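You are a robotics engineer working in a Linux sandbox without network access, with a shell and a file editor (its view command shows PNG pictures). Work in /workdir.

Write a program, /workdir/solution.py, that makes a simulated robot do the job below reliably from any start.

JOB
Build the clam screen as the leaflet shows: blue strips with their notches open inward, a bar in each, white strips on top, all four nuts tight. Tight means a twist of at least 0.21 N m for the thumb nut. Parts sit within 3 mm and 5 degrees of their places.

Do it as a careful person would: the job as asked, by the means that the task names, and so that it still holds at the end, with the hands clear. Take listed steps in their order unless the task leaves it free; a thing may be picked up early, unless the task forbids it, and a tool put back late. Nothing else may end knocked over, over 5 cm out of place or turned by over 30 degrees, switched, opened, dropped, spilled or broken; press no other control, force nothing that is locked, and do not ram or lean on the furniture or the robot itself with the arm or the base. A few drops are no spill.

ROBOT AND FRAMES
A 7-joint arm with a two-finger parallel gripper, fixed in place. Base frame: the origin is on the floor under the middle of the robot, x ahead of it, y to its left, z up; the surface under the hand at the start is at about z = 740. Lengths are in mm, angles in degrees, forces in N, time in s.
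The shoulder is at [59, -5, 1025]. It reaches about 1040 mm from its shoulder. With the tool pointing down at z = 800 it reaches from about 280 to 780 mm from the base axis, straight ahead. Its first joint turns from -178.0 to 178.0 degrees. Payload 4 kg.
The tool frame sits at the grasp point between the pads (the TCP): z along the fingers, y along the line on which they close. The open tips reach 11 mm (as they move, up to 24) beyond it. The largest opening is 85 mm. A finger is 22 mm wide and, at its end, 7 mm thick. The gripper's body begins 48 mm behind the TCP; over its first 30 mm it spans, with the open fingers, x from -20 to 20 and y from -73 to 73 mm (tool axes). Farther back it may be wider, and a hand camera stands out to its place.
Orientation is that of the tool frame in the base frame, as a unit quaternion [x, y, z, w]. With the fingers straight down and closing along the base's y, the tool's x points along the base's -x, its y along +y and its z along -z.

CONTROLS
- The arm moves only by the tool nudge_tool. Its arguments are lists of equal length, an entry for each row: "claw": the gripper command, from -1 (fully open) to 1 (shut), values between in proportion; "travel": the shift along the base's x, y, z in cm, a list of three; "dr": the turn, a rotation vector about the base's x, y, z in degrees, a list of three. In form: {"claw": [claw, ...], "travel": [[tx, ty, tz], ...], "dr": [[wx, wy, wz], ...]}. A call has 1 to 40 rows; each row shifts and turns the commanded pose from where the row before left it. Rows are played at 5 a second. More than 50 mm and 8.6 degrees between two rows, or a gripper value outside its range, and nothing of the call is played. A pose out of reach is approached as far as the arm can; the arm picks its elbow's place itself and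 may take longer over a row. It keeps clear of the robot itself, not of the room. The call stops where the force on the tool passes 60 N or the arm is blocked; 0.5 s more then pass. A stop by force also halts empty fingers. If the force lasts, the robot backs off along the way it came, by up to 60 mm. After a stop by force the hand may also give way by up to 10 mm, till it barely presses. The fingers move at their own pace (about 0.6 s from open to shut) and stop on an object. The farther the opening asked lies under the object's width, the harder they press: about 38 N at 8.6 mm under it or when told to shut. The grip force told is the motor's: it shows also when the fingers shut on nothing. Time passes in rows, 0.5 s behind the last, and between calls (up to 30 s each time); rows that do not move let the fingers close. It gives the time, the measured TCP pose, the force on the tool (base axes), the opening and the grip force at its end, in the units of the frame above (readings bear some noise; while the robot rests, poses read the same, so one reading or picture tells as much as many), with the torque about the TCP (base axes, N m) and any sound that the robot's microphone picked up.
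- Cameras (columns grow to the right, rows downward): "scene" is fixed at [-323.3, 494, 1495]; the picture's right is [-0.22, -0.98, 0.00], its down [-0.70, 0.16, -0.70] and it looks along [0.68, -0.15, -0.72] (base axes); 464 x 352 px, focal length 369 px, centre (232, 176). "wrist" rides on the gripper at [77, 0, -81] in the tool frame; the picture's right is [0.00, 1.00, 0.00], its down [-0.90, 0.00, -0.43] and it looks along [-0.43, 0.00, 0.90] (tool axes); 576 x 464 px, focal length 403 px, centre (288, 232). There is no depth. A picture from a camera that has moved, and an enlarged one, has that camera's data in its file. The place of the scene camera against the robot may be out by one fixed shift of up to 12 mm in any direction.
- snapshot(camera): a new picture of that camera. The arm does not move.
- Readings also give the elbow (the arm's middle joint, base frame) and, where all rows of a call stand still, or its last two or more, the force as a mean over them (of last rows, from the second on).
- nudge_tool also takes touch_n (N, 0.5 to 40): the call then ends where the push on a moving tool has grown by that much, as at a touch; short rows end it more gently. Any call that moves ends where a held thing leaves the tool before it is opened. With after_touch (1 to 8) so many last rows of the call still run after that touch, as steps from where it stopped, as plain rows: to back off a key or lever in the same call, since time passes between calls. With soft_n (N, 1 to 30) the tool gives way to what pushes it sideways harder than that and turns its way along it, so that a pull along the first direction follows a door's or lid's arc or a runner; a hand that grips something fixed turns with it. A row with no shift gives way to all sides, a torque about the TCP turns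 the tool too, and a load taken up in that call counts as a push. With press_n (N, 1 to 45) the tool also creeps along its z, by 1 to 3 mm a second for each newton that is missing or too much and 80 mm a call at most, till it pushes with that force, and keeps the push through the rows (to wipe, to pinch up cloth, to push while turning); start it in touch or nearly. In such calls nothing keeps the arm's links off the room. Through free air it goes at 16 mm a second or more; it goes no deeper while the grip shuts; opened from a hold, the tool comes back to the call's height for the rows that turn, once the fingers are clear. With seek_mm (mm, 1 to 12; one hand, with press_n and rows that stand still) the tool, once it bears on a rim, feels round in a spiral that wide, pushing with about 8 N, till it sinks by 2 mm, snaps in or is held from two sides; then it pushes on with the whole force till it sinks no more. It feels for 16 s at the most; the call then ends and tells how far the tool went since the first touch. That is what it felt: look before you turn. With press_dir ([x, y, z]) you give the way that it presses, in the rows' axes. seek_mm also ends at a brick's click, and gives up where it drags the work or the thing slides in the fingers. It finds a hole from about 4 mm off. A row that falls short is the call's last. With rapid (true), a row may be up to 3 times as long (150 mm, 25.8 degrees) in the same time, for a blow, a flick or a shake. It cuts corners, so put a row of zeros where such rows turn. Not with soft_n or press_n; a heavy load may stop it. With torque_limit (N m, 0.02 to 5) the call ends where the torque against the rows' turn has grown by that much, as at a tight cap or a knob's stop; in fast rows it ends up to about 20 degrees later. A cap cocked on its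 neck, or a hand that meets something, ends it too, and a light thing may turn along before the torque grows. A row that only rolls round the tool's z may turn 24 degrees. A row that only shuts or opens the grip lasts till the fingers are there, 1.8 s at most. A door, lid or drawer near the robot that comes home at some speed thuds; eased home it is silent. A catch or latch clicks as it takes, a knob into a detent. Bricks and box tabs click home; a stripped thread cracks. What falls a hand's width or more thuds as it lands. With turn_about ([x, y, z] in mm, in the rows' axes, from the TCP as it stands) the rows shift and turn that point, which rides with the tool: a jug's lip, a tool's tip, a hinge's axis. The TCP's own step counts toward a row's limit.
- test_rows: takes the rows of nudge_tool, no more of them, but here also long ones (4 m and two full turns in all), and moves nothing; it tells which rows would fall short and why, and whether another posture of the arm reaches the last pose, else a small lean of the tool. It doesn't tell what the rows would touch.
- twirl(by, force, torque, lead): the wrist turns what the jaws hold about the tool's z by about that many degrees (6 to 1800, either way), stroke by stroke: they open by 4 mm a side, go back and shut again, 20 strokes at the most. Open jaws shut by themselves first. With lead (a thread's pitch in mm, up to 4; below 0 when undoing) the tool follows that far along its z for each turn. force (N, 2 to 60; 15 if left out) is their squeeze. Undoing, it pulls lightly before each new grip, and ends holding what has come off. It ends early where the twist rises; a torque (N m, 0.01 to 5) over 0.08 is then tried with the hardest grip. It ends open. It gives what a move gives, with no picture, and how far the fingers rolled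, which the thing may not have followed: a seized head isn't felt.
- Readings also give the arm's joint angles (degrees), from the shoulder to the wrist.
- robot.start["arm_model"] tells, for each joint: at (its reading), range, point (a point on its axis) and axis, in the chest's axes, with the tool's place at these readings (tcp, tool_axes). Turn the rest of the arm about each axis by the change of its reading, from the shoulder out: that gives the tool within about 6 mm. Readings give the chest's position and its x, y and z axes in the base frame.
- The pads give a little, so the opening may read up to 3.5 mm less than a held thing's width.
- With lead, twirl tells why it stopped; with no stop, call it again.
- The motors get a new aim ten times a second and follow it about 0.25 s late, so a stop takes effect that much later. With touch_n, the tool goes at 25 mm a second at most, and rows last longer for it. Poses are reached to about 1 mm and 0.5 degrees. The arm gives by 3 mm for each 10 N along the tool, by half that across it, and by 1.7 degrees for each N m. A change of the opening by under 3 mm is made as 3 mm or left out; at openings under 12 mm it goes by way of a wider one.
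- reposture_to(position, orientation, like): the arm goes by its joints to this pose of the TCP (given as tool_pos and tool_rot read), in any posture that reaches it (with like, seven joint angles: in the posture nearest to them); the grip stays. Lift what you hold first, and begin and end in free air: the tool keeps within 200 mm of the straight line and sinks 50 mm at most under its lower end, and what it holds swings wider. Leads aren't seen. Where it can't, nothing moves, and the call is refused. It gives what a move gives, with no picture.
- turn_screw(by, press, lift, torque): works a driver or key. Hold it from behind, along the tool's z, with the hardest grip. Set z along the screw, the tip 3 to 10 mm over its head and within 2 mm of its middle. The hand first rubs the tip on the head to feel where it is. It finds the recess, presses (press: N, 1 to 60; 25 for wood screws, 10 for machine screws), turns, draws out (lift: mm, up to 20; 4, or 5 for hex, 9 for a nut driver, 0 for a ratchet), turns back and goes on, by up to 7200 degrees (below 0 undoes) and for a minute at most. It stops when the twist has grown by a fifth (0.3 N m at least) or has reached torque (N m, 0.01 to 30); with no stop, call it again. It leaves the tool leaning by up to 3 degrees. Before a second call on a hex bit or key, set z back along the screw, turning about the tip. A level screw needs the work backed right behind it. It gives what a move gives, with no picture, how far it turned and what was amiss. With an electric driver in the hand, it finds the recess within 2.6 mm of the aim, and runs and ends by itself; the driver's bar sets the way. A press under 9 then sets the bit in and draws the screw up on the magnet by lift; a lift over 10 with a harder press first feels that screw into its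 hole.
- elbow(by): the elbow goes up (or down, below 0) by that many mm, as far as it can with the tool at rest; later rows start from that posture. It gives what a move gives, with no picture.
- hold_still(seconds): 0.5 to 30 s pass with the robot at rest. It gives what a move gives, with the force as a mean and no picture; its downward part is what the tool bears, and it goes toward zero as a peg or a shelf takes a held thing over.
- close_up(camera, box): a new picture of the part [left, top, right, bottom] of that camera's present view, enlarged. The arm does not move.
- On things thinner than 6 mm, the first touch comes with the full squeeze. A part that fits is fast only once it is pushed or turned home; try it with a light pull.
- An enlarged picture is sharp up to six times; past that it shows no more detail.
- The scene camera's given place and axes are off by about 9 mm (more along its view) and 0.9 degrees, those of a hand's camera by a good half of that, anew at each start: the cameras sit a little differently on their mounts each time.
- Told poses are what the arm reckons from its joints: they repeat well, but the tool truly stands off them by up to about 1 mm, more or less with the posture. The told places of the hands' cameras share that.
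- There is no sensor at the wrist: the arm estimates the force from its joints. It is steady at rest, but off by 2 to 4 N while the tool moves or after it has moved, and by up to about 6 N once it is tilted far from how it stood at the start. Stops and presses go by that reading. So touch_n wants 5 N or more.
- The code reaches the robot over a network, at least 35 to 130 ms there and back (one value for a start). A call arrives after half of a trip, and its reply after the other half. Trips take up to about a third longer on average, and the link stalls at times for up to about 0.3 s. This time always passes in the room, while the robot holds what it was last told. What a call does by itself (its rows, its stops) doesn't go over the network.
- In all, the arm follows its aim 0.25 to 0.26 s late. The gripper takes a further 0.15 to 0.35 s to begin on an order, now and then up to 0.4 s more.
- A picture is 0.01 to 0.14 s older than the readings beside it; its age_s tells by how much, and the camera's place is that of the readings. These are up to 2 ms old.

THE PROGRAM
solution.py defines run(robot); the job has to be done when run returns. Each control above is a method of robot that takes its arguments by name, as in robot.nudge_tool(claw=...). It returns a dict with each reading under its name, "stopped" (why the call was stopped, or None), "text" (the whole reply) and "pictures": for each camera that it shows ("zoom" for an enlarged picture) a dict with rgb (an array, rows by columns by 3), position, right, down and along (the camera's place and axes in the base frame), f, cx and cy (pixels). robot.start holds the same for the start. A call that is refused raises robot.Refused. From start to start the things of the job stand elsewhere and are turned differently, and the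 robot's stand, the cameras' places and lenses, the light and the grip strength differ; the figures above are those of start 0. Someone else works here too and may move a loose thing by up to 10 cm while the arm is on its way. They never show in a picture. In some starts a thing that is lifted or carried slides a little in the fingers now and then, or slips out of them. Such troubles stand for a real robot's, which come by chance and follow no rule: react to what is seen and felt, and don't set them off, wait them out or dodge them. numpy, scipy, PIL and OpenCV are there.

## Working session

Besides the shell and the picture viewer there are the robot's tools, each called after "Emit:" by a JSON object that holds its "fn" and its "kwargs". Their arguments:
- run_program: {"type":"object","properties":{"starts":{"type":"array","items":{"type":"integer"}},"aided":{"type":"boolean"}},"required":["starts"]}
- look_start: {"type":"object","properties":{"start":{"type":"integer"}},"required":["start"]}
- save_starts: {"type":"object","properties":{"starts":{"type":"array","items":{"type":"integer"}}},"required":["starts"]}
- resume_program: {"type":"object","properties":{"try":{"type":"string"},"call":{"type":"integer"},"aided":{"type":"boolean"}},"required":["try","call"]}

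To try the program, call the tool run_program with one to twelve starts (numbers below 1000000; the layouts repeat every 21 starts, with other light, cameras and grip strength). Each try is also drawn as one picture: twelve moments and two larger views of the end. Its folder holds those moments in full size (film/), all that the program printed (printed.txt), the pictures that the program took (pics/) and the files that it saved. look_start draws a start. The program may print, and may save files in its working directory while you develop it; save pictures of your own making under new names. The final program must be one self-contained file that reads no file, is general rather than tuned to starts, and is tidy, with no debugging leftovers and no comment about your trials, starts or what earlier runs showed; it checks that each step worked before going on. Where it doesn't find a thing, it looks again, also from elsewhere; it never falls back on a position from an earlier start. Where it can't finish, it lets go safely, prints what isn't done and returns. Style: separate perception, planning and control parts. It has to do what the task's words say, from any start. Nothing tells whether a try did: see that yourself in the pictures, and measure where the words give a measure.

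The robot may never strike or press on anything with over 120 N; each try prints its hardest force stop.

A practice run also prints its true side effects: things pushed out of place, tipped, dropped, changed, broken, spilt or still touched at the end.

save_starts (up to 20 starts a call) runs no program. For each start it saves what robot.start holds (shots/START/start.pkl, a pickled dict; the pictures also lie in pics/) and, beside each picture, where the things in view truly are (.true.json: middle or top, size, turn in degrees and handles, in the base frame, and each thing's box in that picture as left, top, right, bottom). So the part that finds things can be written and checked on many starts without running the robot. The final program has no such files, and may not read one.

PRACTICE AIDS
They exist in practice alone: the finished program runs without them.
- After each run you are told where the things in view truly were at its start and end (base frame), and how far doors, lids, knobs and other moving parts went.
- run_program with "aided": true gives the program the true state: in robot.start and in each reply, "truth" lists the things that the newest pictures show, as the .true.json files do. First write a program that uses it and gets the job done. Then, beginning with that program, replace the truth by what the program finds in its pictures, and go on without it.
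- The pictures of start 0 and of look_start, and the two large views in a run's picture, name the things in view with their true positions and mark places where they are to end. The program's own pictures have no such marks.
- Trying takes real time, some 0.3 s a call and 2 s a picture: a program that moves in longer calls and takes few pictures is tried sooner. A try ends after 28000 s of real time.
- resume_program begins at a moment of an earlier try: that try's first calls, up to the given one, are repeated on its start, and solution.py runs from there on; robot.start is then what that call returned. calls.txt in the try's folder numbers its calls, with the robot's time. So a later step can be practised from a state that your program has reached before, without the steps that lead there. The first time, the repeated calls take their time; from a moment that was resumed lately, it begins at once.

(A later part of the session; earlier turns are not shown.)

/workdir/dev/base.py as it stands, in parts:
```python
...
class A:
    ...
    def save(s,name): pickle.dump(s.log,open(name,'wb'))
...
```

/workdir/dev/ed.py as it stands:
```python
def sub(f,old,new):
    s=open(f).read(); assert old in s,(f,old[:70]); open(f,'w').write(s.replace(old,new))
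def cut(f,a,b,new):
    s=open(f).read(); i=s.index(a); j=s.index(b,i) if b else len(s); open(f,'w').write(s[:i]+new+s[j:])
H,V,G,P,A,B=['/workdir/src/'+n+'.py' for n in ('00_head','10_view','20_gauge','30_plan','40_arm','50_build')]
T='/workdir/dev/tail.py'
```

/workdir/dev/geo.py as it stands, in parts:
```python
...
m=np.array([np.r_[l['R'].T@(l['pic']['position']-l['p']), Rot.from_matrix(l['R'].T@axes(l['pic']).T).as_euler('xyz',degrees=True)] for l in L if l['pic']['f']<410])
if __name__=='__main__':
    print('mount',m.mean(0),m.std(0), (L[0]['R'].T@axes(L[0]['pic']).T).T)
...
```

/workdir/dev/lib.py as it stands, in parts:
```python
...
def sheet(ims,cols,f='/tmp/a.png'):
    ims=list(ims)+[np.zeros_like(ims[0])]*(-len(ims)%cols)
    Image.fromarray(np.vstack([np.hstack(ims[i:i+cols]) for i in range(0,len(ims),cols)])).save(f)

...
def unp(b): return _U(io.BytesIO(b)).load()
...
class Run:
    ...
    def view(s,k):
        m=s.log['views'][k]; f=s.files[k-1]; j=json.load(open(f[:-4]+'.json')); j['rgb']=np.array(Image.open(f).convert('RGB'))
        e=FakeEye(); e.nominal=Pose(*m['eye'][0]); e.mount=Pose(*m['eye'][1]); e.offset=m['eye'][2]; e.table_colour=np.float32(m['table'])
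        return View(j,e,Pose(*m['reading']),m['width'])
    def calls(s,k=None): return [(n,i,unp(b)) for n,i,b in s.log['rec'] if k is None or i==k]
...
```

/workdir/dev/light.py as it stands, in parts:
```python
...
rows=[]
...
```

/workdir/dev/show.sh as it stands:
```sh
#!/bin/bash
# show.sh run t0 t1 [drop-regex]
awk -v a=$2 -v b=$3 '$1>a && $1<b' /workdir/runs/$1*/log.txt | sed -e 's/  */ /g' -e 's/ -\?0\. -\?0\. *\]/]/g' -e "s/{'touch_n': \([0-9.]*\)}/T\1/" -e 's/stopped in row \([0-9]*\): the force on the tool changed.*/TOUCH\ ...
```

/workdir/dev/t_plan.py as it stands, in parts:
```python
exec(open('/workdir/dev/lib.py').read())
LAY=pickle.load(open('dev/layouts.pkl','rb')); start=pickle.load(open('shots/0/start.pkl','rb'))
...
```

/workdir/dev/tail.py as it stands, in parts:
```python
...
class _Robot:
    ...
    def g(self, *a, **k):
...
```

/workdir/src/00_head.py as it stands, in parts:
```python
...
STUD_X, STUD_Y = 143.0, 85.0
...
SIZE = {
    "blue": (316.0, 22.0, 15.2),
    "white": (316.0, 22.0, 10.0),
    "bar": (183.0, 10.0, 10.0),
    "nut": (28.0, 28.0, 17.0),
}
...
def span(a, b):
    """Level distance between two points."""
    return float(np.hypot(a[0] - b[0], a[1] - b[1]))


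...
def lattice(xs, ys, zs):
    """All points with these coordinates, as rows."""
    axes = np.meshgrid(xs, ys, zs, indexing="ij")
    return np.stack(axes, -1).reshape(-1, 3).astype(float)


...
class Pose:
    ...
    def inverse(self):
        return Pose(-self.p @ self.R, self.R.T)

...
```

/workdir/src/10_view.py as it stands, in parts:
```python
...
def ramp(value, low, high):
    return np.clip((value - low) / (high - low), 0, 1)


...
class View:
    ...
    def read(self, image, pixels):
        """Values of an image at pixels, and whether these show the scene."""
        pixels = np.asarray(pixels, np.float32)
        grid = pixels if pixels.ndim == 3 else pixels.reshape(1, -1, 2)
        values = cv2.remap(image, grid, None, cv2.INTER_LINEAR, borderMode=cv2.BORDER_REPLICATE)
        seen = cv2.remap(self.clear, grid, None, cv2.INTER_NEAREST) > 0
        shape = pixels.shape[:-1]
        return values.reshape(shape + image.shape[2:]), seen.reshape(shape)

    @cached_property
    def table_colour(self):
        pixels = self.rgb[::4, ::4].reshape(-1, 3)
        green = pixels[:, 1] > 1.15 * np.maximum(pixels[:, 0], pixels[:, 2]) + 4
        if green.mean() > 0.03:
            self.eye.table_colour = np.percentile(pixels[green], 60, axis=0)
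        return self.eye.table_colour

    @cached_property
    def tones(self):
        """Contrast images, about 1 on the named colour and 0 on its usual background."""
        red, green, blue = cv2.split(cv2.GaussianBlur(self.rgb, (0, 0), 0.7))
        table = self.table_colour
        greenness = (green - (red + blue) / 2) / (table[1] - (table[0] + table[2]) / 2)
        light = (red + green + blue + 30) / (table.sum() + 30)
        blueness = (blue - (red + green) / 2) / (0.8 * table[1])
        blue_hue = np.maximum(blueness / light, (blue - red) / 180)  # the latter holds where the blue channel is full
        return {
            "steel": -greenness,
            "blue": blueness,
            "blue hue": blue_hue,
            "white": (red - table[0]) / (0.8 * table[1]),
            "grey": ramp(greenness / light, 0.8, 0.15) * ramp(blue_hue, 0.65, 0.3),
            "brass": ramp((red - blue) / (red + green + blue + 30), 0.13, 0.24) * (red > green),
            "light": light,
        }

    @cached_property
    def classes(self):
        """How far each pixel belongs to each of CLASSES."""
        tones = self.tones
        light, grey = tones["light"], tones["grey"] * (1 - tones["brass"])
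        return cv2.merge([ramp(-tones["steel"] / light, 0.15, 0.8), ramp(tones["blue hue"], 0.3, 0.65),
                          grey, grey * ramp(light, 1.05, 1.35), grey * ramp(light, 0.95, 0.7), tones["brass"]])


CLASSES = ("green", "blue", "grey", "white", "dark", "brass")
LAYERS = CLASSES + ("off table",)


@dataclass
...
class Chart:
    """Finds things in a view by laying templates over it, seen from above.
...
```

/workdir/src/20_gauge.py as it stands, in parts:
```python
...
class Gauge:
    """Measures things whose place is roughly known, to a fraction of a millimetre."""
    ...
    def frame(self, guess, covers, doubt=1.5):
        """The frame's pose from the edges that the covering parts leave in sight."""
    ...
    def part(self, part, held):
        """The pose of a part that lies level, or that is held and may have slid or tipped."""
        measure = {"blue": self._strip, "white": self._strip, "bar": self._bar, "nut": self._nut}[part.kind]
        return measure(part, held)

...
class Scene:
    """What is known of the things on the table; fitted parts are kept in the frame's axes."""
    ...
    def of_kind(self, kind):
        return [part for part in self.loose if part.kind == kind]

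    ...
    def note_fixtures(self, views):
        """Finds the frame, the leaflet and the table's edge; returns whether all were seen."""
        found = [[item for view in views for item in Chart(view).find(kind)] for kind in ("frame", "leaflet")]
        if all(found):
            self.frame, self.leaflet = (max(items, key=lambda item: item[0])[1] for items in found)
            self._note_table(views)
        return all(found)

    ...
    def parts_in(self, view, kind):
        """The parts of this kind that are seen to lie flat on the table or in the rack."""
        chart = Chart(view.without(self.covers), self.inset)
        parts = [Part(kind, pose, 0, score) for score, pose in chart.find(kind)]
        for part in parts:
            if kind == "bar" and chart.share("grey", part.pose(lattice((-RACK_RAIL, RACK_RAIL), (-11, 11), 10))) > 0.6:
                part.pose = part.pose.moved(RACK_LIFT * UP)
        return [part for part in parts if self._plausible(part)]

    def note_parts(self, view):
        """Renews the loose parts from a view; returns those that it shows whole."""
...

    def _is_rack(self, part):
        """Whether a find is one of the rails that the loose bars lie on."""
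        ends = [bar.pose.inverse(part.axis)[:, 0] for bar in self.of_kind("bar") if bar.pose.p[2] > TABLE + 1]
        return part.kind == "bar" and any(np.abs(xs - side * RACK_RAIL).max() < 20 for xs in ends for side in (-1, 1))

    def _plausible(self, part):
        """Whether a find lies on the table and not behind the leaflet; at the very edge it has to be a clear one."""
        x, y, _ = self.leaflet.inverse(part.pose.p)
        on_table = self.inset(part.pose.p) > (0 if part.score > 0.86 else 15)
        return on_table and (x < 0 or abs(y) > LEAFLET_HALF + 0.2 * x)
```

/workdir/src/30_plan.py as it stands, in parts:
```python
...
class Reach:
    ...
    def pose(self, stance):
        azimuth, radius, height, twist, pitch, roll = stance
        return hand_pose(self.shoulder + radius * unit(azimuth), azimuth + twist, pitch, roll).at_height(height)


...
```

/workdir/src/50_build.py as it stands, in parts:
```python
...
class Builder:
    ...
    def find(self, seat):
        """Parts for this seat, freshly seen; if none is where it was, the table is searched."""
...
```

```bash
cd /workdir && W=210 dev/show.sh 040_start136 95 240 "> drop_sw\|= free"
```

```text
 96.5 . nudge 13 [535.6, 92.2, 961.2] F [-1.5, 0.1, -3.7] w 85.2 
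 98.1 . repos 0 {'position': [535.678757958812, 92.41439653703081, 961.5310980848182], 'like': [2.9813936218358372, 33.22959921940392, 0.0, 78.47343161198732, 12.992856095137261, 76.7714156016724, 126.186738291
 98.1 = notching pic18 3.30
 98.1 = notching pic18 0.11
 98.1 = wall_side pic18 1
 98.1 > grab blue[511.21 134.86 740. 47.]w1 [511.21 134.86 764.97 47. 0. 180. ] 40 
 102.2 . nudge 13 [511.1, 134.1, 844.8] F [-1.4, -0.3, -0.5] w 40.4 
 107.0 . nudge 21 T8.0 [511.2, 133.8, 763.2] F [-0.9, 0.5, -0.5] w 40.4 
 108.1 . nudge 1 [511.2, 133.9, 764.0] F [-2.4, -0.5, 2.3] w 22.0 
 109.9 . nudge 6 [511.0, 134.3, 793.2] F [-1.8, 0.5, -4.4] w 22.0 
 109.9 > set_down [388.78 371.21 740. 133.4] 
 113.1 . nudge 12 [729.9, 128.8, 789.6] F [-1.4, 0.0, -0.1] w 22.0 
 115.7 . nudge 10 T8.0 [729.7, 128.2, 764.0] F [-2.5, 0.6, 2.1] w 22.0 
 117.1 . nudge 1 [730.8, 127.8, 763.3] F [-1.4, -1.9, 2.1] w 30.4 
 117.1 > grab blue[ 730. 130. 740. -135.]w-1 [ 704.35 93.08 771.02 42.6 -6.58 -159.86] 40 
 119.2 . nudge 7 [704.6, 92.1, 844.4] F [-1.8, 0.8, -2.1] w 40.4 
 123.5 . nudge 19 T8.0 [704.3, 92.5, 770.8] F [-1.4, -1.4, -1.4] w 40.4 
 124.7 . nudge 1 [705.2, 92.4, 772.1] F [-0.9, -0.3, 2.8] w 23.1 
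 126.5 . nudge 6 [703.8, 92.4, 800.2] F [-1.2, 2.0, -4.2] w 23.1 
 126.5 > set_down [388.78 371.21 740. 133.4] 
 135.8 . nudge 40 [328.0, 269.6, 845.3] F [-1.5, -0.1, -2.2] w 22.0 {'heard': 'thud'} 
 138.9 . nudge 13 [72.8, 425.1, 797.5] F [-3.4, 1.8, -0.8] w 22.0 
 141.5 . nudge 10 T8.0 [73.3, 425.6, 769.9] F [-2.0, -0.3, 0.3] w 22.0 
 143.0 . nudge 1 [73.2, 425.5, 769.4] F [-2.8, 0.8, 1.3] w 30.8 
 145.1 . nudge 8 [94.6, 446.5, 771.5] F [-1.3, 2.1, 0.7] w 30.4 
 145.1 EXP retrieve 0
 145.1 > retrieve 
 154.3 . nudge 40 [83.2, 448.1, 1133.2] F [-1.7, -0.3, -1.4] w 85.2 
 157.1 . nudge 11 [76.5, 363.4, 1190.1] F [-1.9, 2.6, -2.1] w 85.2 
 157.1 REFUSED reposture_to it found no way there; nothing moved
 164.3 . nudge 29 [182.6, 382.7, 1023.4] F [-2.5, 1.0, -2.8] w 85.2 
 170.1 . nudge 24 [183.8, 337.6, 1031.6] F [-2.2, 0.5, -2.1] w 85.2 
 170.1 = triangulate [(19, 0.93), (20, 0.86), (21, 0.94)] blue[148.67 306.02 739.3 134.62]w0 [6.9 6.9] truth [(2, [147.0, 306.0, 748.0], -46.0)]
 170.1 = notching pic21 0.08
 170.1 = notching pic21 0.82
 170.1 = notching pic21 0.38
 170.1 = notching pic21 2.03
 170.1 = wall_side pic21 -1
 170.1 = lying_flat pic21 blue[147.32 307.02 740. 134.62]w-1
 170.1 EXP upset 1
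 172.5 . nudge 5 [195.1, 321.5, 1021.7] F [-2.2, 1.3, -0.5] w 85.2 
 172.5 = notching pic22 0.11
 172.5 = notching pic22 2.21
 172.5 = wall_side pic22 -1
 172.5 > grab blue[147.67 306.84 740. 134.62]w-1 [147.67 306.84 764.31 134.62 14. 180. ] 40 
 178.5 . nudge 21 [147.3, 306.7, 846.2] F [-0.3, 3.2, -1.8] w 40.4 
 183.2 . nudge 21 T8.0 [147.7, 306.8, 765.9] F [-0.2, 2.0, -1.0] w 40.4 
 184.6 . nudge 1 [147.7, 307.0, 766.2] F [-0.9, 0.1, -0.8] w 22.0 
 186.4 . nudge 6 [147.2, 306.7, 796.1] F [-1.8, 0.5, -3.9] w 22.0 
 186.4 > set_down [388.78 371.21 740. 133.4] 
 189.4 . nudge 11 [40.0, 450.2, 792.4] F [-0.7, -0.4, -2.6] w 22.0 
 191.9 . nudge 10 T8.0 [40.0, 450.3, 765.9] F [-1.4, -0.9, -1.8] w 22.0 
 193.1 . nudge 1 [39.6, 450.2, 765.4] F [-3.7, 1.0, -0.1] w 30.4 
 193.1 > grab blue[ 40. 450. 740. -45.]w1 [ 45.35 455.35 769.9 135. 0. -160. ] 40 
 195.4 . nudge 8 [44.9, 455.5, 845.2] F [-1.6, 0.3, -0.4] w 40.4 
 200.0 . nudge 20 T8.0 [45.2, 454.9, 769.6] F [-2.0, 2.3, -1.4] w 40.4 
 201.7 . nudge 1 [46.3, 456.9, 774.7] F [-2.1, 1.0, -2.8] w 0.0 stopped in row 1: the held thing left the tool; the commanded pose is now the measured one {'stopped in row 1': 'the held thing left the tool; the
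 201.7 !! TROUBLE grab pic22 the part slipped out of the fingers
 202.7 . nudge 1 [46.3, 456.9, 774.4] F [-0.9, 2.1, -2.8] w 12.0 
 207.4 . nudge 20 [521.9, 150.9, 979.4] F [-2.0, 2.3, -3.4] w 85.2 
 207.4 = notching pic23 2.61
 207.4 = notching pic23 0.12
 207.4 = wall_side pic23 1
 207.4 > grab blue[499.43 195.85 740. 47.]w1 [484.34 179.68 764.97 47. 0. 180. ] 40 
 211.7 . nudge 12 [483.8, 179.7, 843.9] F [-0.3, -0.5, -2.2] w 40.4 
 216.4 . nudge 21 T8.0 [484.0, 179.6, 763.7] F [-1.2, 1.0, -1.9] w 40.4 
 217.6 . nudge 1 [483.9, 179.6, 764.4] F [-1.7, -0.5, -1.8] w 22.0 
 219.3 . nudge 6 [483.9, 180.0, 794.0] F [-0.3, 2.0, -3.2] w 22.0 
 219.3 > set_down [388.78 371.21 740. 133.4] 
 222.1 . nudge 10 [630.0, 239.1, 789.9] F [-1.4, -0.9, -3.0] w 22.0 
 224.7 . nudge 10 T8.0 [630.8, 238.8, 764.4] F [-1.7, -0.3, 1.7] w 22.0 
 226.3 . nudge 1 [630.7, 238.8, 764.3] F [-1.6, -0.8, -1.7] w 30.4 
 226.3 > grab blue[650. 250. 740. 30.]w1 [646.22 256.55 769.9 30. 0. 160. ] 40 
 228.4 . nudge 7 [646.2, 256.3, 844.8] F [-2.8, -0.1, -2.3] w 40.4 
 233.0 . nudge 20 T8.0 [646.9, 256.5, 769.5] F [-1.7, 1.2, -1.0] w 40.4 
 234.3 . nudge 1 [646.5, 257.2, 769.3] F [-0.5, 2.5, -2.0] w 0.0 
 234.3 !! TROUBLE grab pic23 missed the fallen blue part
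 235.5 . nudge 1 [646.5, 256.8, 768.8] F [-1.1, 2.4, -1.0] w 12.0 
 235.5 > withdraw 
 238.3 . nudge 11 [491.1, 188.6, 1069.8] F [-1.9, -0.2, -2.4] w 12.0 
 238.3 cpu 43.687083045
```

View /workdir/runs/040_start136/film.png

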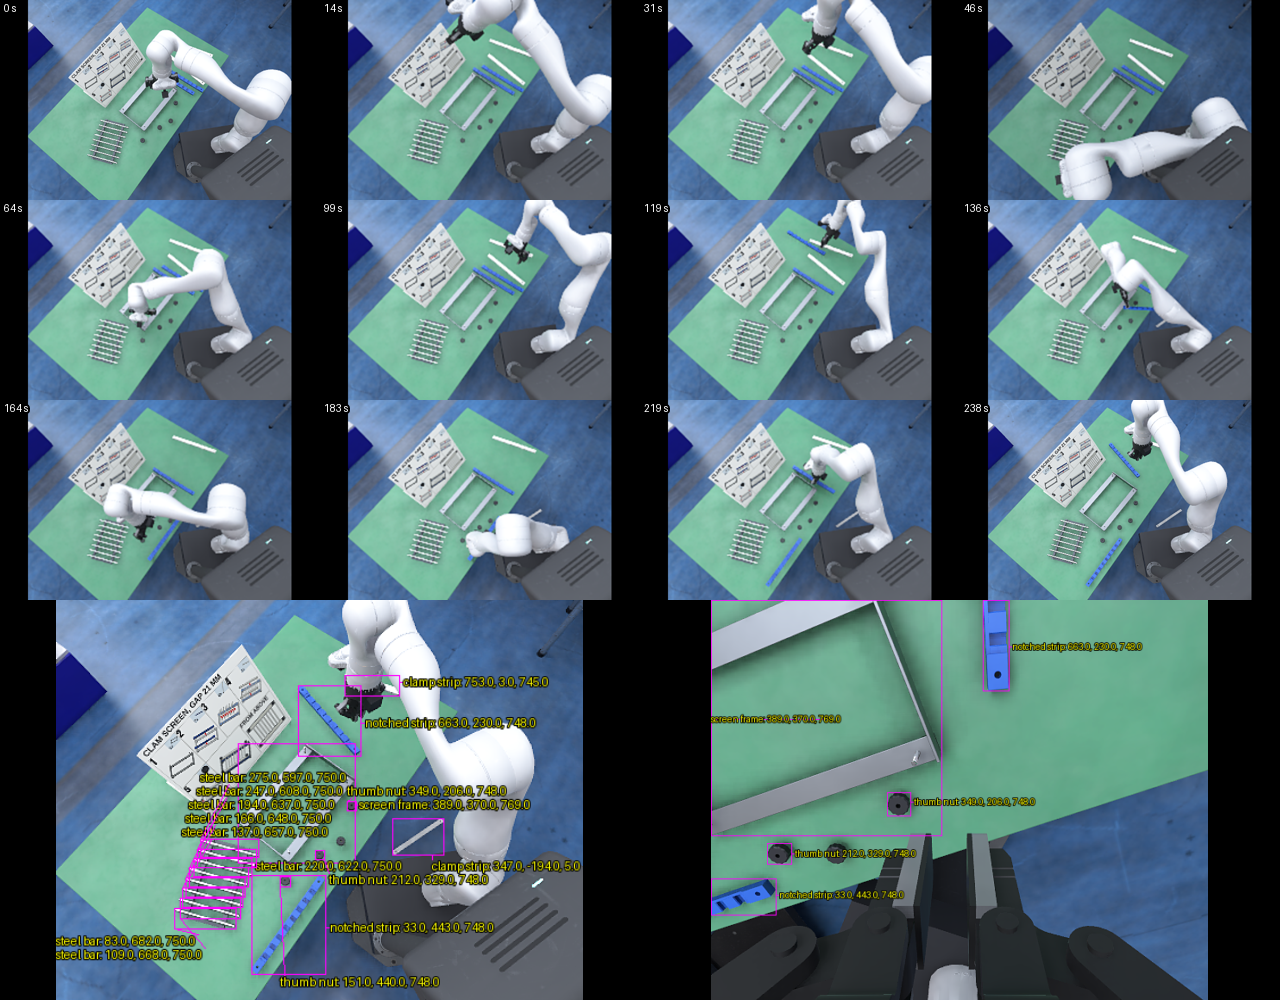

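```bash
cd /workdir && ls runs/040_start136/film runs/040_start136/pics | head -40; grep -n "set_down\|free_spot\|> grab\|drop_sw\|leaflet\|nuts" runs/040_start136/log.txt | cut -c1-330; sed -n 40,62p runs/040_start136/calls.txt | cut -c1-200
```

```text
runs/040_start136/film:
00_0s.png
01_14s.png
02_31s.png
03_46s.png
04_64s.png
05_99s.png
06_119s.png
07_136s.png
08_164s.png
09_183s.png
10_219s.png
11_238s.png

runs/040_start136/pics:
000_scene.json
000_scene.png
000_wrist.json
000_wrist.png
005_wrist.json
005_wrist.png
009_wrist.json
009_wrist.png
013_wrist.json
013_wrist.png
016_wrist.json
016_wrist.png
019_wrist.json
019_wrist.png
024_wrist.json
024_wrist.png
028_wrist.json
028_wrist.png
031_wrist.json
031_wrist.png
035_wrist.json
035_wrist.png
040_wrist.json
040_wrist.png
043_wrist.json
36:   65.1 c54     leaflet [534.27 503.23 740.    45.25   0.     0.  ] [('bar', 0.75), ('bar', 0.92), ('bar', 0.91), ('bar', 0.91), ('bar', 0.91), ('bar', 0.9), ('bar', 0.88), ('bar', 0.87), ('blue', 0.96), ('blue', 0.93), ('nut', 0.96), ('nut', 0.95), ('nut', 0.96), ('nut', 0.95)]
37:   65.1 c54     nuts [array([349.11, 207.42, 740.  ]), array([241.86, 257.42, 740.  ]), array([150.82, 441.4 , 740.  ]), array([212.07, 330.65, 740.  ])]
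47:   98.1 c58   > grab blue[511.21 134.86 740.    47.     0.     0.  ]w1 [511.21 134.86 764.97  47.     0.   180.  ] 40 
52:  109.9 c63   > set_down [388.78 371.21 740.   133.4    0.     0.  ] 
53:  109.9 c63    = free_spot pic18 [730. 130. 740.  45.   0.   0.]
58:  117.1 c67   > grab blue[ 730.  130.  740. -135.    0.    0.]w-1 [ 704.35   93.08  771.02   42.6    -6.58 -159.86] 40 
63:  126.5 c72   > drop_swung pts 7.00 -52.00 
64:  126.5 c72    > set_down [388.78 371.21 740.   133.4    0.     0.  ] 
65:  126.5 c72     = free_spot pic18 [ 90. 380. 740. -45.   0.   0.]
99:  172.5 c91   > grab blue[147.67 306.84 740.   134.62   0.     0.  ]w-1 [147.67 306.84 764.31 134.62  14.   180.  ] 40 
104:  186.4 c96   > set_down [388.78 371.21 740.   133.4    0.     0.  ] 
105:  186.4 c96    = free_spot pic22 [ 40. 450. 740. 135.   0.   0.]
110:  193.1 c100  > grab blue[ 40. 450. 740. -45.   0.   0.]w1 [  45.35  455.35  769.9   135.      0.   -160.  ] 40 
124:  207.4 c108  > grab blue[499.43 195.85 740.    47.     0.     0.  ]w1 [484.34 179.68 764.97  47.     0.   180.  ] 40 
129:  219.3 c113  > set_down [388.78 371.21 740.   133.4    0.     0.  ] 
130:  219.3 c113   = free_spot pic23 [650. 250. 740.  30.   0.   0.]
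135:  226.3 c117  > grab blue[650. 250. 740.  30.   0.   0.]w1 [646.22 256.55 769.9   30.     0.   160.  ] 40 
40 48.9 s test_rows
41 51.5 s nudge_tool
42 51.5 s snapshot
43 51.6 s test_rows
44 55.4 s nudge_tool
45 55.4 s snapshot
46 55.5 s test_rows
47 56.9 s nudge_tool
48 57.0 s snapshot
49 57.1 s test_rows
50 63.6 s nudge_tool
51 63.7 s snapshot
52 63.8 s test_rows
53 65.1 s nudge_tool
54 65.2 s snapshot
55 93.3 s test_rows
56 96.5 s nudge_tool
57 98.1 s reposture_to
58 98.1 s snapshot
59 99.1 s test_rows
60 102.2 s nudge_tool
61 107.0 s nudge_tool
62 108.1 s nudge_tool
```

```bash
cd /workdir && cat dev/light.py; cat > /tmp/t1.py <<'EOF'
exec(open('/workdir/dev/lib.py').read())
r=Run('040_start136')
ims=[]
for k in (4,5,9,8):
    v=r.view(k); c=v.classes
    ims+= [v.rgb.astype(np.uint8),(np.dstack([c[...,3],c[...,0],c[...,1]])*255).astype(np.uint8)]
    t=v.tones; m=(t['grey']>0.8)&(t['light']>1.05)
    print(k,v.table_colour,[ (round(s,2),p.p[:2].round()) for s,p in Chart(v).find('white')], np.percentile(t['light'][m],[10,50,90,99]) if m.any() else None, np.percentile(v.rgb[m],[50,95],axis=0) if m.any() else None)
sheet([cv2.resize(i,None,fx=.6,fy=.6,interpolation=cv2.INTER_AREA) for i in ims],4)
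EOF
python3 /tmp/t1.py
```

```text
import pickle,glob,numpy as np,cv2
rows=[]
for f in glob.glob('/workdir/shots/*/start.pkl'):
    n=int(f.split('/')[3]); s=pickle.load(open(f,'rb')); im=s['pictures']['wrist']['rgb'].astype(np.float32); p=im.reshape(-1,3)
    g=p[:,1]>1.15*np.maximum(p[:,0],p[:,2])+4
    if g.mean()<.03: print('no green',n,g.mean()); continue
    t=np.percentile(p[g],60,axis=0); gr=im[...,1]; m=cv2.erode(g.reshape(im.shape[:2]).astype(np.uint8),np.ones((9,9)))>0
    noise=(gr-cv2.GaussianBlur(gr,(0,0),1.5))[m].std()
    e=lambda s:np.percentile(np.abs(cv2.Sobel(cv2.GaussianBlur(gr,(0,0),s) if s else gr,-1,1,0)),99.7)
    rows.append((n,n%21,*t,t[0]/t[1],t[2]/t[1],noise/t[1]*100,e(0)/e(2),s['pictures']['wrist']['f']))
R=np.array(rows); np.set_printoptions(suppress=True,linewidth=200,precision=2); print(len(R))
for k,name in ((3,'G'),(5,'R/G'),(6,'B/G'),(7,'noise'),(8,'sharp'),(9,'f')):
    o=R[R[:,k].argsort()]; print(name,'low',[(int(r[0]),round(float(r[k]),2)) for r in o[:4]],'median',round(np.median(R[:,k]),2),'high',[(int(r[0]),round(float(r[k]),2)) for r in o[-4:]])
4 [161. 238. 198.] [(0.76, array([572., 101.]))] [1.1  1.26 1.27 1.27] [[254. 254. 254.]
 [255. 255. 255.]]
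5 [167. 244. 204.] [] [1.13 1.23 1.23 1.23] [[254. 255. 255.]
 [255. 255. 255.]]
9 [154. 237. 193.] [] [1.09 1.28 1.29 1.29] [[253. 254. 254.]
 [255. 255. 255.]]
8 [165. 251. 206.] [] [1.1  1.21 1.22 1.22] [[254. 255. 255.]
 [255. 255. 255.]]
```

View /tmp/a.png

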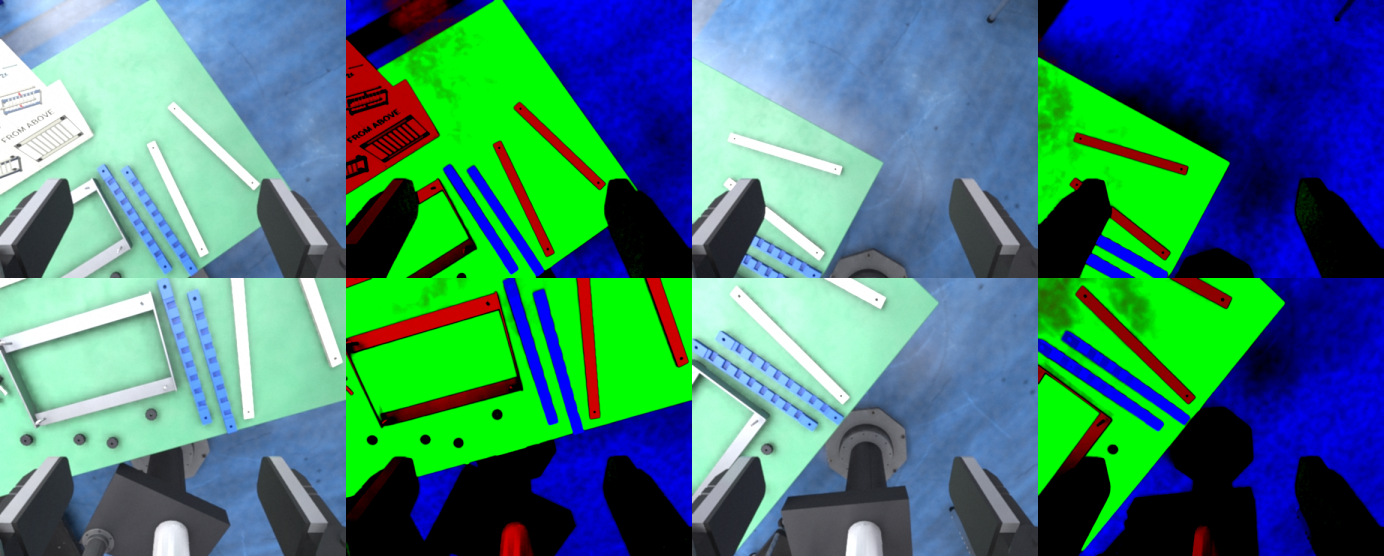

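```bash
cd /workdir && python3 dev/light.py; cat > /tmp/t2.py <<'EOF'
exec(open('/workdir/dev/lib.py').read())
seen=set(); rows=[]
for d in sorted(glob.glob('/workdir/runs/*'))[::-1]:
    n=int(d.split('start')[-1])
    if n in seen: continue
    fs=sorted(glob.glob(d+'/pics/*wrist.png'))
    if len(fs)<12: continue
    seen.add(n); T=[]
    for f in fs[:12]+fs[12::8]:
        p=np.array(Image.open(f).convert('RGB'))[::4,::4].reshape(-1,3).astype(float); g=p[:,1]>1.15*np.maximum(p[:,0],p[:,2])+4
        T.append(np.percentile(p[g],60,axis=0) if g.mean()>.03 else [np.nan]*3)
    T=np.array(T); rows.append((np.nanmedian(T[1:,1]),n,T[0],np.nanmin(T[1:,1]),np.nanmax(T[1:,1]),T[1+np.nanargmax(T[1:,1])]))
rows.sort(key=lambda r:r[0])
print(len(rows))
for r in rows[:5]+rows[-9:]: print(r)
EOF
python3 /tmp/t2.py
```

```text
87
G low [(4226, 121.0), (6, 122.0), (22, 123.0), (4231, 127.0)] median 164.0 high [(3035, 219.0), (136, 223.0), (11, 226.0), (4211, 230.0)]
R/G low [(4217, 0.58), (4212, 0.59), (4210, 0.59), (22, 0.6)] median 0.66 high [(4225, 0.71), (4227, 0.71), (4213, 0.72), (4209, 0.72)]
B/G low [(4229, 0.7), (4231, 0.7), (3005, 0.71), (3050, 0.71)] median 0.77 high [(4212, 0.83), (4, 0.83), (3001, 0.83), (11, 0.84)]
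noise low [(11, 0.32), (8, 0.47), (4228, 0.5), (4235, 0.51)] median 0.81 high [(10, 1.54), (22, 1.56), (4233, 1.67), (4226, 1.7)]
sharp low [(4206, 1.61), (2027, 1.69), (3008, 1.71), (3, 1.76)] median 2.38 high [(1, 3.07), (4226, 3.1), (4229, 3.13), (4222, 3.24)]
f low [(3, 402.7), (3019, 402.7), (4224, 402.7), (3001, 402.7)] median 402.7 high [(4214, 402.7), (3050, 402.7), (1, 402.7), (4225, 402.7)]
45
(np.float64(121.0), 6, array([ 74., 122.,  95.]), np.float64(107.0), np.float64(128.0), array([ 74., 128.,  98.]))
(np.float64(123.0), 348, array([ 69., 125.,  99.]), np.float64(88.0), np.float64(134.0), array([ 74., 134., 106.]))
(np.float64(124.0), 22, array([ 74., 123.,  90.]), np.float64(96.0), np.float64(149.0), array([ 94., 149., 111.]))
(np.float64(126.0), 415, array([ 78., 127.,  92.]), np.float64(99.0), np.float64(155.0), array([ 98., 155., 115.]))
(np.float64(126.5), 325, array([ 78., 128.,  94.]), np.float64(93.0), np.float64(146.0), array([ 93., 146., 111.]))
(np.float64(171.0), 69, array([102., 150., 117.]), np.float64(160.0), np.float64(178.0), array([125., 178., 140.]))
(np.float64(171.5), 7, array([100., 151., 114.]), np.float64(147.0), np.float64(193.0), array([132., 193., 150.]))
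(np.float64(180.5), 46, array([130., 191., 143.]), np.float64(138.0), np.float64(203.0), array([139., 203., 153.]))
(np.float64(181.5), 27, array([120., 182., 143.]), np.float64(153.0), np.float64(203.0), array([131., 203., 159.]))
(np.float64(182.0), 15, array([115., 186., 142.]), np.float64(140.0), np.float64(213.0), array([130., 213., 162.]))
(np.float64(185.5), 59, array([130., 183., 130.]), np.float64(156.0), np.float64(208.0), array([151., 208., 150.]))
(np.float64(194.0), 138, array([128., 191., 151.]), np.float64(170.0), np.float64(208.0), array([147., 208., 169.]))
(np.float64(212.0), 4211, array([147., 230., 187.]), np.float64(175.0), np.float64(252.0), array([160., 252., 204.]))
(np.float64(242.0), 136, array([146., 222., 183.]), np.float64(215.0), np.float64(254.0), array([171., 254., 212.]))
```

Emit:
{"fn": "save_starts", "kwargs": {"starts": [5001,5002,5003,5004,5005,5006,5007,5008,5009,5010,5011,5012,5013,5014,5015,5016,5017,5019,5020,5021]}}

```text
shots/5001: start.pkl, pics/000_scene.true.json, pics/000_wrist.true.json
shots/5002: start.pkl, pics/000_scene.true.json, pics/000_wrist.true.json
shots/5003: start.pkl, pics/000_scene.true.json, pics/000_wrist.true.json
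shots/5004: start.pkl, pics/000_scene.true.json, pics/000_wrist.true.json
shots/5005: start.pkl, pics/000_scene.true.json, pics/000_wrist.true.json
shots/5006: start.pkl, pics/000_scene.true.json, pics/000_wrist.true.json
shots/5007: start.pkl, pics/000_scene.true.json, pics/000_wrist.true.json
shots/5008: start.pkl, pics/000_scene.true.json, pics/000_wrist.true.json
shots/5009: start.pkl, pics/000_scene.true.json, pics/000_wrist.true.json
shots/5010: start.pkl, pics/000_scene.true.json, pics/000_wrist.true.json
shots/5011: start.pkl, pics/000_scene.true.json, pics/000_wrist.true.json
shots/5012: start.pkl, pics/000_scene.true.json, pics/000_wrist.true.json
shots/5013: start.pkl, pics/000_scene.true.json, pics/000_wrist.true.json
shots/5014: start.pkl, pics/000_scene.true.json, pics/000_wrist.true.json
shots/5015: start.pkl, pics/000_scene.true.json, pics/000_wrist.true.json
shots/5016: start.pkl, pics/000_scene.true.json, pics/000_wrist.true.json
shots/5017: start.pkl, pics/000_scene.true.json, pics/000_wrist.true.json
shots/5019: start.pkl, pics/000_scene.true.json, pics/000_wrist.true.json
shots/5020: start.pkl, pics/000_scene.true.json, pics/000_wrist.true.json
shots/5021: start.pkl, pics/000_scene.true.json, pics/000_wrist.true.json
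```

```bash
cd /workdir && nproc && python3 dev/light.py | head -2; cat dev/t_find.py; cat > dev/t_gain.py <<'EOF'
# t_gain.py runs levels : replay perception with the pictures scaled so that the table's green has this level
exec(open('/workdir/dev/lib.py').read())
import multiprocessing as mp, collections, warnings; warnings.simplefilter('ignore'); cv2.setNumThreads(1)
def gained(r,k,g,eye=None):
    v=r.view(k); v.rgb=np.minimum(np.rint(v.rgb*g),255).astype(np.float32); v.eye.table_colour=np.minimum(v.eye.table_colour*g,255).astype(np.float32)
    if eye is not None: v.eye.nominal,v.eye.mount,v.eye.offset=eye.nominal,eye.mount,eye.offset
    return v
def job(a):
    name,level=a; r=Run(name); G=np.median([r.view(k).table_colour[1] for k in range(1,12)]); g=level/G if level else 1
    out=[]; last=r.view(max(r.log['views'])).eye
    if 'S' in MODE:
        views=[gained(r,k,g,last) for k in range(1,12)]; sc=Scene(); ref=unp(r.log['check'][0][2])['scene']
        ok=sc.note_fixtures(views)
        if ok:
            for v in views: sc.note_parts(v)
            out.append(f"frame{span(sc.frame.p,ref['frame'].p):.0f} leaf{span(sc.leaflet.p,ref['leaflet'].p):.0f} bare{sc.bare.sum()} "+' '.join(f"{k}{len(sc.of_kind(k))}({min([p.score for p in sc.of_kind(k)],default=0):.2f})" for k in SIZE))
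        else: out.append('NO FIXTURES')
    if 'G' in MODE:
        bad=collections.defaultdict(list); err=collections.defaultdict(list)
        for n,i,(a,k) in r.calls():
            if not hasattr(Gauge,n) or n=='notching': continue
            try: base=getattr(Gauge(r.view(i)),n)(*a,**k)
            except Trouble: continue
            key=n if n!='part' else a[0].kind+'H'*k.get('held')
            try: new=getattr(Gauge(gained(r,i,g)),n)(*a,**k)
            except Trouble as e: bad[key].append(i); continue
            if isinstance(base,Pose):
                pts=lattice((-143,143),(-85,85),0) if n=='frame' else lattice((-143,143),0,0) if a[0].kind in('blue','white') else lattice((-90,90),0,0) if a[0].kind=='bar' else np.zeros((1,3))
                err[key].append((np.linalg.norm((new(pts)-base(pts))[:,:2],axis=1).max(),i))
            elif base is None: continue
            elif new is None: bad[key].append(i)
            else: err[key].append((abs(new-base),i))
        out.append(' '.join(f"{k}:{max(e)[0]:.1f}"+(f"@{max(e)[1]}" if max(e)[0]>1 else '') for k,e in err.items())+(' BAD '+str({k:(len(v),v[:2]) for k,v in bad.items()}) if bad else ''))
    return f"{name} L{level} "+' | '.join(out)
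if __name__=='__main__':
    MODE=sys.argv[1]
    names=[d.split('/')[-1] for p in sys.argv[2].split(',') for d in sorted(glob.glob(f'/workdir/runs/{p}*'))]
    for l in mp.Pool(4).imap(job,[(n,int(l)) for l in sys.argv[3].split(',') for n in names]): print(l,flush=True)
EOF
time python3 dev/t_gain.py SG 030_start3,036_start136 240,270
```

```text
2
107
G low [(4226, 121.0), (6, 122.0), (22, 123.0), (4231, 127.0)] median 162.0 high [(136, 223.0), (11, 226.0), (4211, 230.0), (5003, 254.0)]
# re-detects loose parts in the first survey of saved runs
exec(open('/workdir/dev/lib.py').read())
import os
for d in sorted(glob.glob('/workdir/runs/01[1-9]*')+glob.glob('/workdir/runs/0[2-9]*')):
    if len(sys.argv)>1 and not any(a in d for a in sys.argv[1:]): continue
    try: R=Run(os.path.basename(d)); st=unp(R.log['check'][0][2]); assert R.log['check'][0][0]=='fit' and R.log['check'][0][1]<80
    except Exception as e: continue
    sc=Scene(); sc.__dict__.update(st['scene']); old=[(p.kind) for p in sc.loose]; sc.loose=[]; t=time.process_time()
    for k in range(1,12):
        v=R.view(k); v.eye.mount=st['eye']['mount']; v.eye.nominal=st['eye']['nominal']; v.eye.offset=st['eye']['offset']
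        sc.note_parts(v)
    print(os.path.basename(d),[old.count(k) for k in SIZE],[len(sc.of_kind(k)) for k in SIZE],[round(min([p.score for p in sc.of_kind(k)]+[1]),2) for k in SIZE],round(time.process_time()-t))
030_start325 L240 frame4 leaf0 bare5383 blue2(0.93) white2(0.86) bar7(0.91) nut4(0.94) | wall_side:0.0 blue:0.2 blueH:0.4 frame:0.1 strip_lift:1.7@68 bar:0.1 barH:0.1 wall_beyond:0.5 white:0.2 whiteH:0.2 nut:0.1 nutH:0.0
030_start348 L240 frame2 leaf1 bare5808 blue2(0.95) white2(0.91) bar8(0.94) nut4(0.91) | wall_side:0.0 frame:0.1 blue:0.2 blueH:0.3 strip_lift:1.3@79 bar:0.1 barH:1.7@57 wall_beyond:0.5 white:0.1 whiteH:0.2 nut:0.1 nutH:0.0
030_start371 L240 frame2 leaf1 bare5718 blue2(0.91) white2(0.85) bar8(0.90) nut4(0.96) | wall_side:0.0 blue:0.2 blueH:0.1 frame:0.2 strip_lift:1.2@30 bar:0.0 barH:0.9 wall_beyond:0.5 white:0.1 whiteH:0.7 nut:0.0 nutH:0.1
030_start393 L240 frame2 leaf0 bare5630 blue2(0.97) white2(0.74) bar8(0.89) nut4(0.95) | wall_side:0.0 blue:0.0 blueH:0.2 frame:0.1 strip_lift:1.1@70 bar:0.1 barH:0.4 wall_beyond:0.5 white:0.2 whiteH:3.2@75 nut:0.0 nutH:0.0
036_start136 L240 frame4 leaf0 bare5561 blue2(0.93) white0(0.00) bar8(0.75) nut4(0.94) | wall_side:0.0 blue:0.0 blueH:0.2 frame:0.1 strip_lift:0.6 bar:0.0 barH:0.0 wall_beyond:0.0
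030_start325 L270 frame4 leaf4 bare3922 blue2(0.93) white1(0.80) bar7(0.82) nut4(0.93) | wall_side:0.0 blue:0.3 blueH:0.4 frame:0.1 strip_lift:2.0@68 bar:0.2 barH:0.9 wall_beyond:0.5 white:0.3 whiteH:0.3 nut:0.1 nutH:0.0
030_start348 L270 frame2 leaf1 bare5585 blue2(0.95) white2(0.74) bar8(0.94) nut4(0.91) | wall_side:0.0 frame:0.2 blue:0.5 blueH:0.5 strip_lift:1.6@79 bar:0.1 barH:1.2@41 wall_beyond:0.5 white:0.2 whiteH:0.1 nut:0.0 nutH:0.0
030_start371 L270 NO FIXTURES | wall_side:0.0 blue:0.3 blueH:0.4 frame:0.4 strip_lift:1.6@30 bar:0.0 barH:0.6 wall_beyond:0.5 white:0.2 whiteH:0.5 nut:0.0 nutH:0.0
030_start393 L270 NO FIXTURES | wall_side:0.0 blue:0.1 blueH:0.2 frame:0.1 strip_lift:1.5@70 bar:0.1 barH:0.6 wall_beyond:0.5 white:0.7 whiteH:3.0@75 nut:0.0 nutH:0.0
036_start136 L270 NO FIXTURES | wall_side:0.0 blue:0.2 blueH:0.4 frame:0.4 strip_lift:0.8 bar:0.0 barH:3.2@96 wall_beyond:0.2 BAD {'blue': (1, [77])}
real	2m20.379s
user	4m28.118s
sys	0m4.295s
```

```bash
cd /workdir && python3 - <<'EOF'
from PIL import Image; import numpy as np
a=np.array(Image.open('shots/5003/pics/000_wrist.png').convert('RGB')); b=np.array(Image.open('shots/11/pics/000_wrist.png').convert('RGB'))
for im in (a,b):
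    p=im.reshape(-1,3).astype(float); g=(p[:,1]>1.18*p[:,0]+4)&(p[:,1]>p[:,2]+6); print(g.mean(),np.percentile(p[g],[10,60,95],axis=0))
Image.fromarray(np.hstack([a,b])).save('/tmp/a.png')
EOF
```

```text
0.5685464559386973 [[153. 207. 157.]
 [184. 254. 190.]
 [206. 255. 208.]]
0.5952541307471264 [[110. 165. 141.]
 [149. 224. 189.]
 [160. 238. 202.]]
```

View /tmp/a.png

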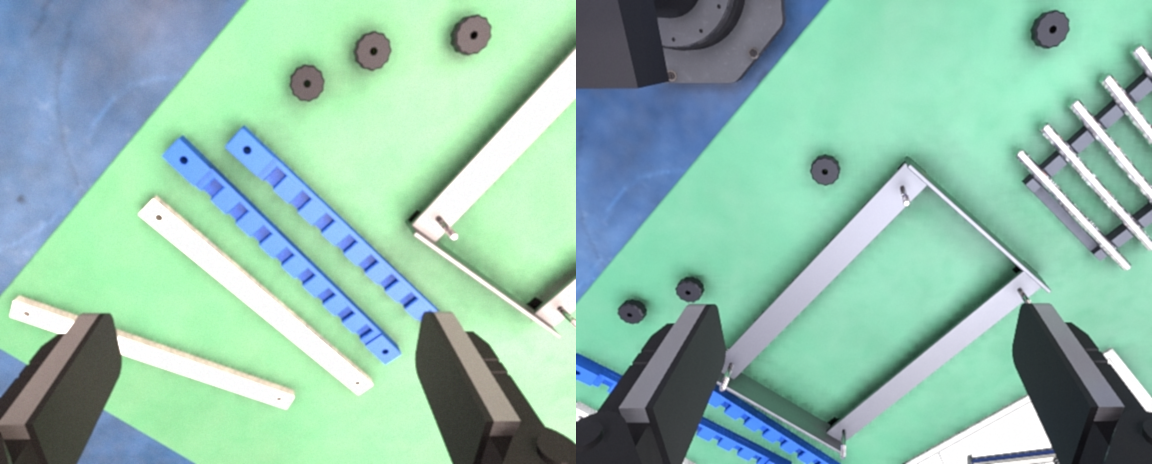

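```bash
cd /workdir && cat > /tmp/e3.py <<'EOF'
import sys; sys.path.insert(0,'/workdir/dev')
from ed import *
sub(V,'''green = pixels[:, 1] > 1.15 * np.maximum(pixels[:, 0], pixels[:, 2]) + 4''','''green = pixels[:, 1] > np.maximum(1.15 * pixels[:, 0], np.minimum(1.15 * pixels[:, 2], pixels[:, 2] + 12)) + 4''')
sub(V,'''"white": (red - table[0]) / (0.8 * table[1]),''','''"white": (red - table[0]) / min(0.8 * table[1], 255 - table[0]),''')
sub(V,'''        return cv2.merge([ramp(-tones["steel"] / light, 0.15, 0.8), ramp(tones["blue hue"], 0.3, 0.65),
                          grey, grey * ramp(light, 1.05, 1.35), grey * ramp(light, 0.95, 0.7), tones["brass"]])''',
'''        white = min(1.35, 760 / (self.table_colour.sum() + 30))  # in bright light, white is cut off at 255
        return cv2.merge([ramp(-tones["steel"] / light, 0.15, 0.8), ramp(tones["blue hue"], 0.3, 0.65), grey,
                          grey * ramp(light, white - 0.3, white), grey * ramp(light, 0.95, 0.7), tones["brass"]])''')
sub(G,'''        return [part for part in parts if self._plausible(part)]

    def note_parts''','''        return [part for part in parts if self._plausible(part) and not self._is_rail(part)]

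    def note_parts''')
sub(G,'''    def _is_rack(self, part):''','''    def _is_rail(self, part):
        """Whether a find is one of the frame's rails, which shine like a white strip in bright light."""
        x, y, _ = np.abs(self.frame.inverse(part.pose.p))
        return part.kind == "white" and x < 60 and abs(y - STUD_Y) < 20

    def _is_rack(self, part):''')
EOF
python3 /tmp/e3.py; time python3 dev/t_gain.py S 030_start3,036_start136 0,240,270,300
```

```text
030_start325 L0 frame4 leaf0 bare5770 blue2(0.93) white2(0.95) bar7(0.89) nut4(0.95)
030_start348 L0 frame2 leaf0 bare5805 blue2(0.96) white2(0.96) bar8(0.93) nut4(0.91)
030_start371 L0 frame1 leaf2 bare5792 blue2(0.92) white2(0.95) bar8(0.91) nut4(0.96)
030_start393 L0 frame2 leaf0 bare5707 blue2(0.98) white2(0.96) bar8(0.88) nut4(0.95)
036_start136 L0 frame4 leaf1 bare5652 blue2(0.93) white2(0.94) bar8(0.87) nut4(0.94)
030_start325 L240 frame4 leaf0 bare5397 blue2(0.93) white2(0.95) bar7(0.91) nut4(0.94)
030_start348 L240 frame2 leaf1 bare5811 blue2(0.95) white2(0.95) bar8(0.94) nut4(0.91)
030_start371 L240 frame1 leaf6 bare5765 blue2(0.91) white2(0.95) bar8(0.90) nut4(0.96)
030_start393 L240 frame2 leaf0 bare5636 blue2(0.97) white2(0.96) bar8(0.89) nut4(0.94)
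036_start136 L240 frame4 leaf0 bare5659 blue2(0.93) white2(0.93) bar8(0.87) nut4(0.94)
030_start325 L270 frame4 leaf3 bare4261 blue2(0.93) white2(0.87) bar7(0.86) nut4(0.92)
030_start348 L270 frame1 leaf1 bare5795 blue2(0.95) white2(0.95) bar8(0.94) nut4(0.91)
030_start371 L270 frame2 leaf2 bare4984 blue4(0.72) white2(0.91) bar8(0.92) nut4(0.95)
030_start393 L270 frame2 leaf2 bare5358 blue2(0.97) white2(0.97) bar8(0.87) nut4(0.92)
036_start136 L270 frame4 leaf3 bare5078 blue2(0.88) white2(0.70) bar7(0.88) nut4(0.94)
030_start325 L300 frame4 leaf5 bare3706 blue7(0.70) white2(0.70) bar6(0.85) nut4(0.90)
030_start348 L300 frame1 leaf2 bare5039 blue10(0.70) white2(0.90) bar8(0.85) nut4(0.90)
030_start371 L300 frame2 leaf4 bare2512 blue3(0.70) white1(0.82) bar1(0.79) nut3(0.95)
030_start393 L300 frame3 leaf3 bare3607 blue2(0.71) white2(0.79) bar4(0.77) nut4(0.92)
036_start136 L300 frame3 leaf1 bare1390 blue1(0.73) white1(0.73) bar2(0.71) nut4(0.93)
real	5m17.849s
user	10m11.933s
sys	0m8.353s
```

```bash
cd /workdir && cat > /tmp/e4.py <<'EOF'
import sys; sys.path.insert(0,'/workdir/dev')
from ed import *
cut(V,'    @cached_property\n    def table_colour','CLASSES = (','''    @cached_property
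    def table_colour(self):
        pixels = self.rgb[::4, ::4].reshape(-1, 3)
        green = pixels[:, 1] > np.maximum(1.15 * pixels[:, 0], pixels[:, 2] + 4) + 4
        if green.mean() > 0.03:
            self.eye.table_colour = np.percentile(pixels[green], 60, axis=0)
        return self.eye.table_colour

    @cached_property
    def tones(self):
        """Contrast images, about 1 on the named colour and 0 on its usual background.

        In bright light colours are cut off at 255, which makes them paler; the hues allow for that.
        """
        smooth, table = cv2.GaussianBlur(self.rgb, (0, 0), 0.7), self.table_colour
        red, green, blue = cv2.split(smooth)
        light = (red + green + blue + 30) / (table.sum() + 30)
        greenness, blueness = smooth @ GREENNESS, (blue - (red + green) / 2) / (0.8 * table[1])
        palest = max(np.minimum(1.15 * table, 255) @ GREENNESS, 15)
        green_hue = np.maximum(greenness / (table @ GREENNESS) / light, greenness / palest * ramp(green, 240, 252))
        blue_hue = np.maximum(blueness / light, (blue - red) / 180 * ramp(green, 250, 230))
        return {
            "steel": -greenness / (table @ GREENNESS),
            "blue": blueness,
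            "white": (red - table[0]) / min(0.8 * table[1], 255 - table[0]),
            "grey": ramp(green_hue, 0.8, 0.15) * ramp(blue_hue, 0.65, 0.3),
            "brass": ramp((red - blue) / (red + green + blue + 30), 0.13, 0.24) * (red > green),
            "green hue": green_hue,
            "blue hue": blue_hue,
            "light": light,
        }

    @cached_property
    def classes(self):
        """How far each pixel belongs to each of CLASSES."""
        tones = self.tones
        light, grey = tones["light"], tones["grey"] * (1 - tones["brass"])
        white = min(1.35, 760 / (self.table_colour.sum() + 30))
        return cv2.merge([ramp(tones["green hue"], 0.15, 0.8), ramp(tones["blue hue"], 0.3, 0.65), grey,
                          grey * ramp(light, white - 0.3, white), grey * ramp(light, 0.95, 0.7), tones["brass"]])


GREENNESS = np.array([-0.5, 1.0, -0.5], np.float32)
''')
EOF
python3 /tmp/e4.py; time python3 dev/t_gain.py S 030_start32,030_start37,036_start136 0,270,300
```

```text
030_start325 L0 frame4 leaf0 bare5768 blue2(0.93) white2(0.95) bar7(0.90) nut4(0.95)
030_start371 L0 frame1 leaf2 bare5778 blue2(0.92) white2(0.95) bar8(0.90) nut4(0.96)
036_start136 L0 frame4 leaf1 bare5809 blue2(0.93) white2(0.96) bar8(0.87) nut4(0.94)
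030_start325 L270 frame4 leaf1 bare5763 blue2(0.93) white2(0.96) bar7(0.88) nut4(0.92)
030_start371 L270 frame2 leaf7 bare5849 blue4(0.71) white2(0.97) bar8(0.91) nut4(0.95)
036_start136 L270 frame4 leaf1 bare5898 blue2(0.88) white2(0.98) bar8(0.88) nut4(0.94)
030_start325 L300 frame4 leaf1 bare5704 blue3(0.74) white2(0.98) bar8(0.70) nut4(0.89)
030_start371 L300 frame2 leaf2 bare5670 blue4(0.71) white2(0.98) bar8(0.91) nut4(0.94)
036_start136 L300 frame3 leaf1 bare5776 blue2(0.82) white2(0.74) bar7(0.91) nut4(0.92)
real	2m34.571s
user	4m37.722s
sys	0m4.126s
```

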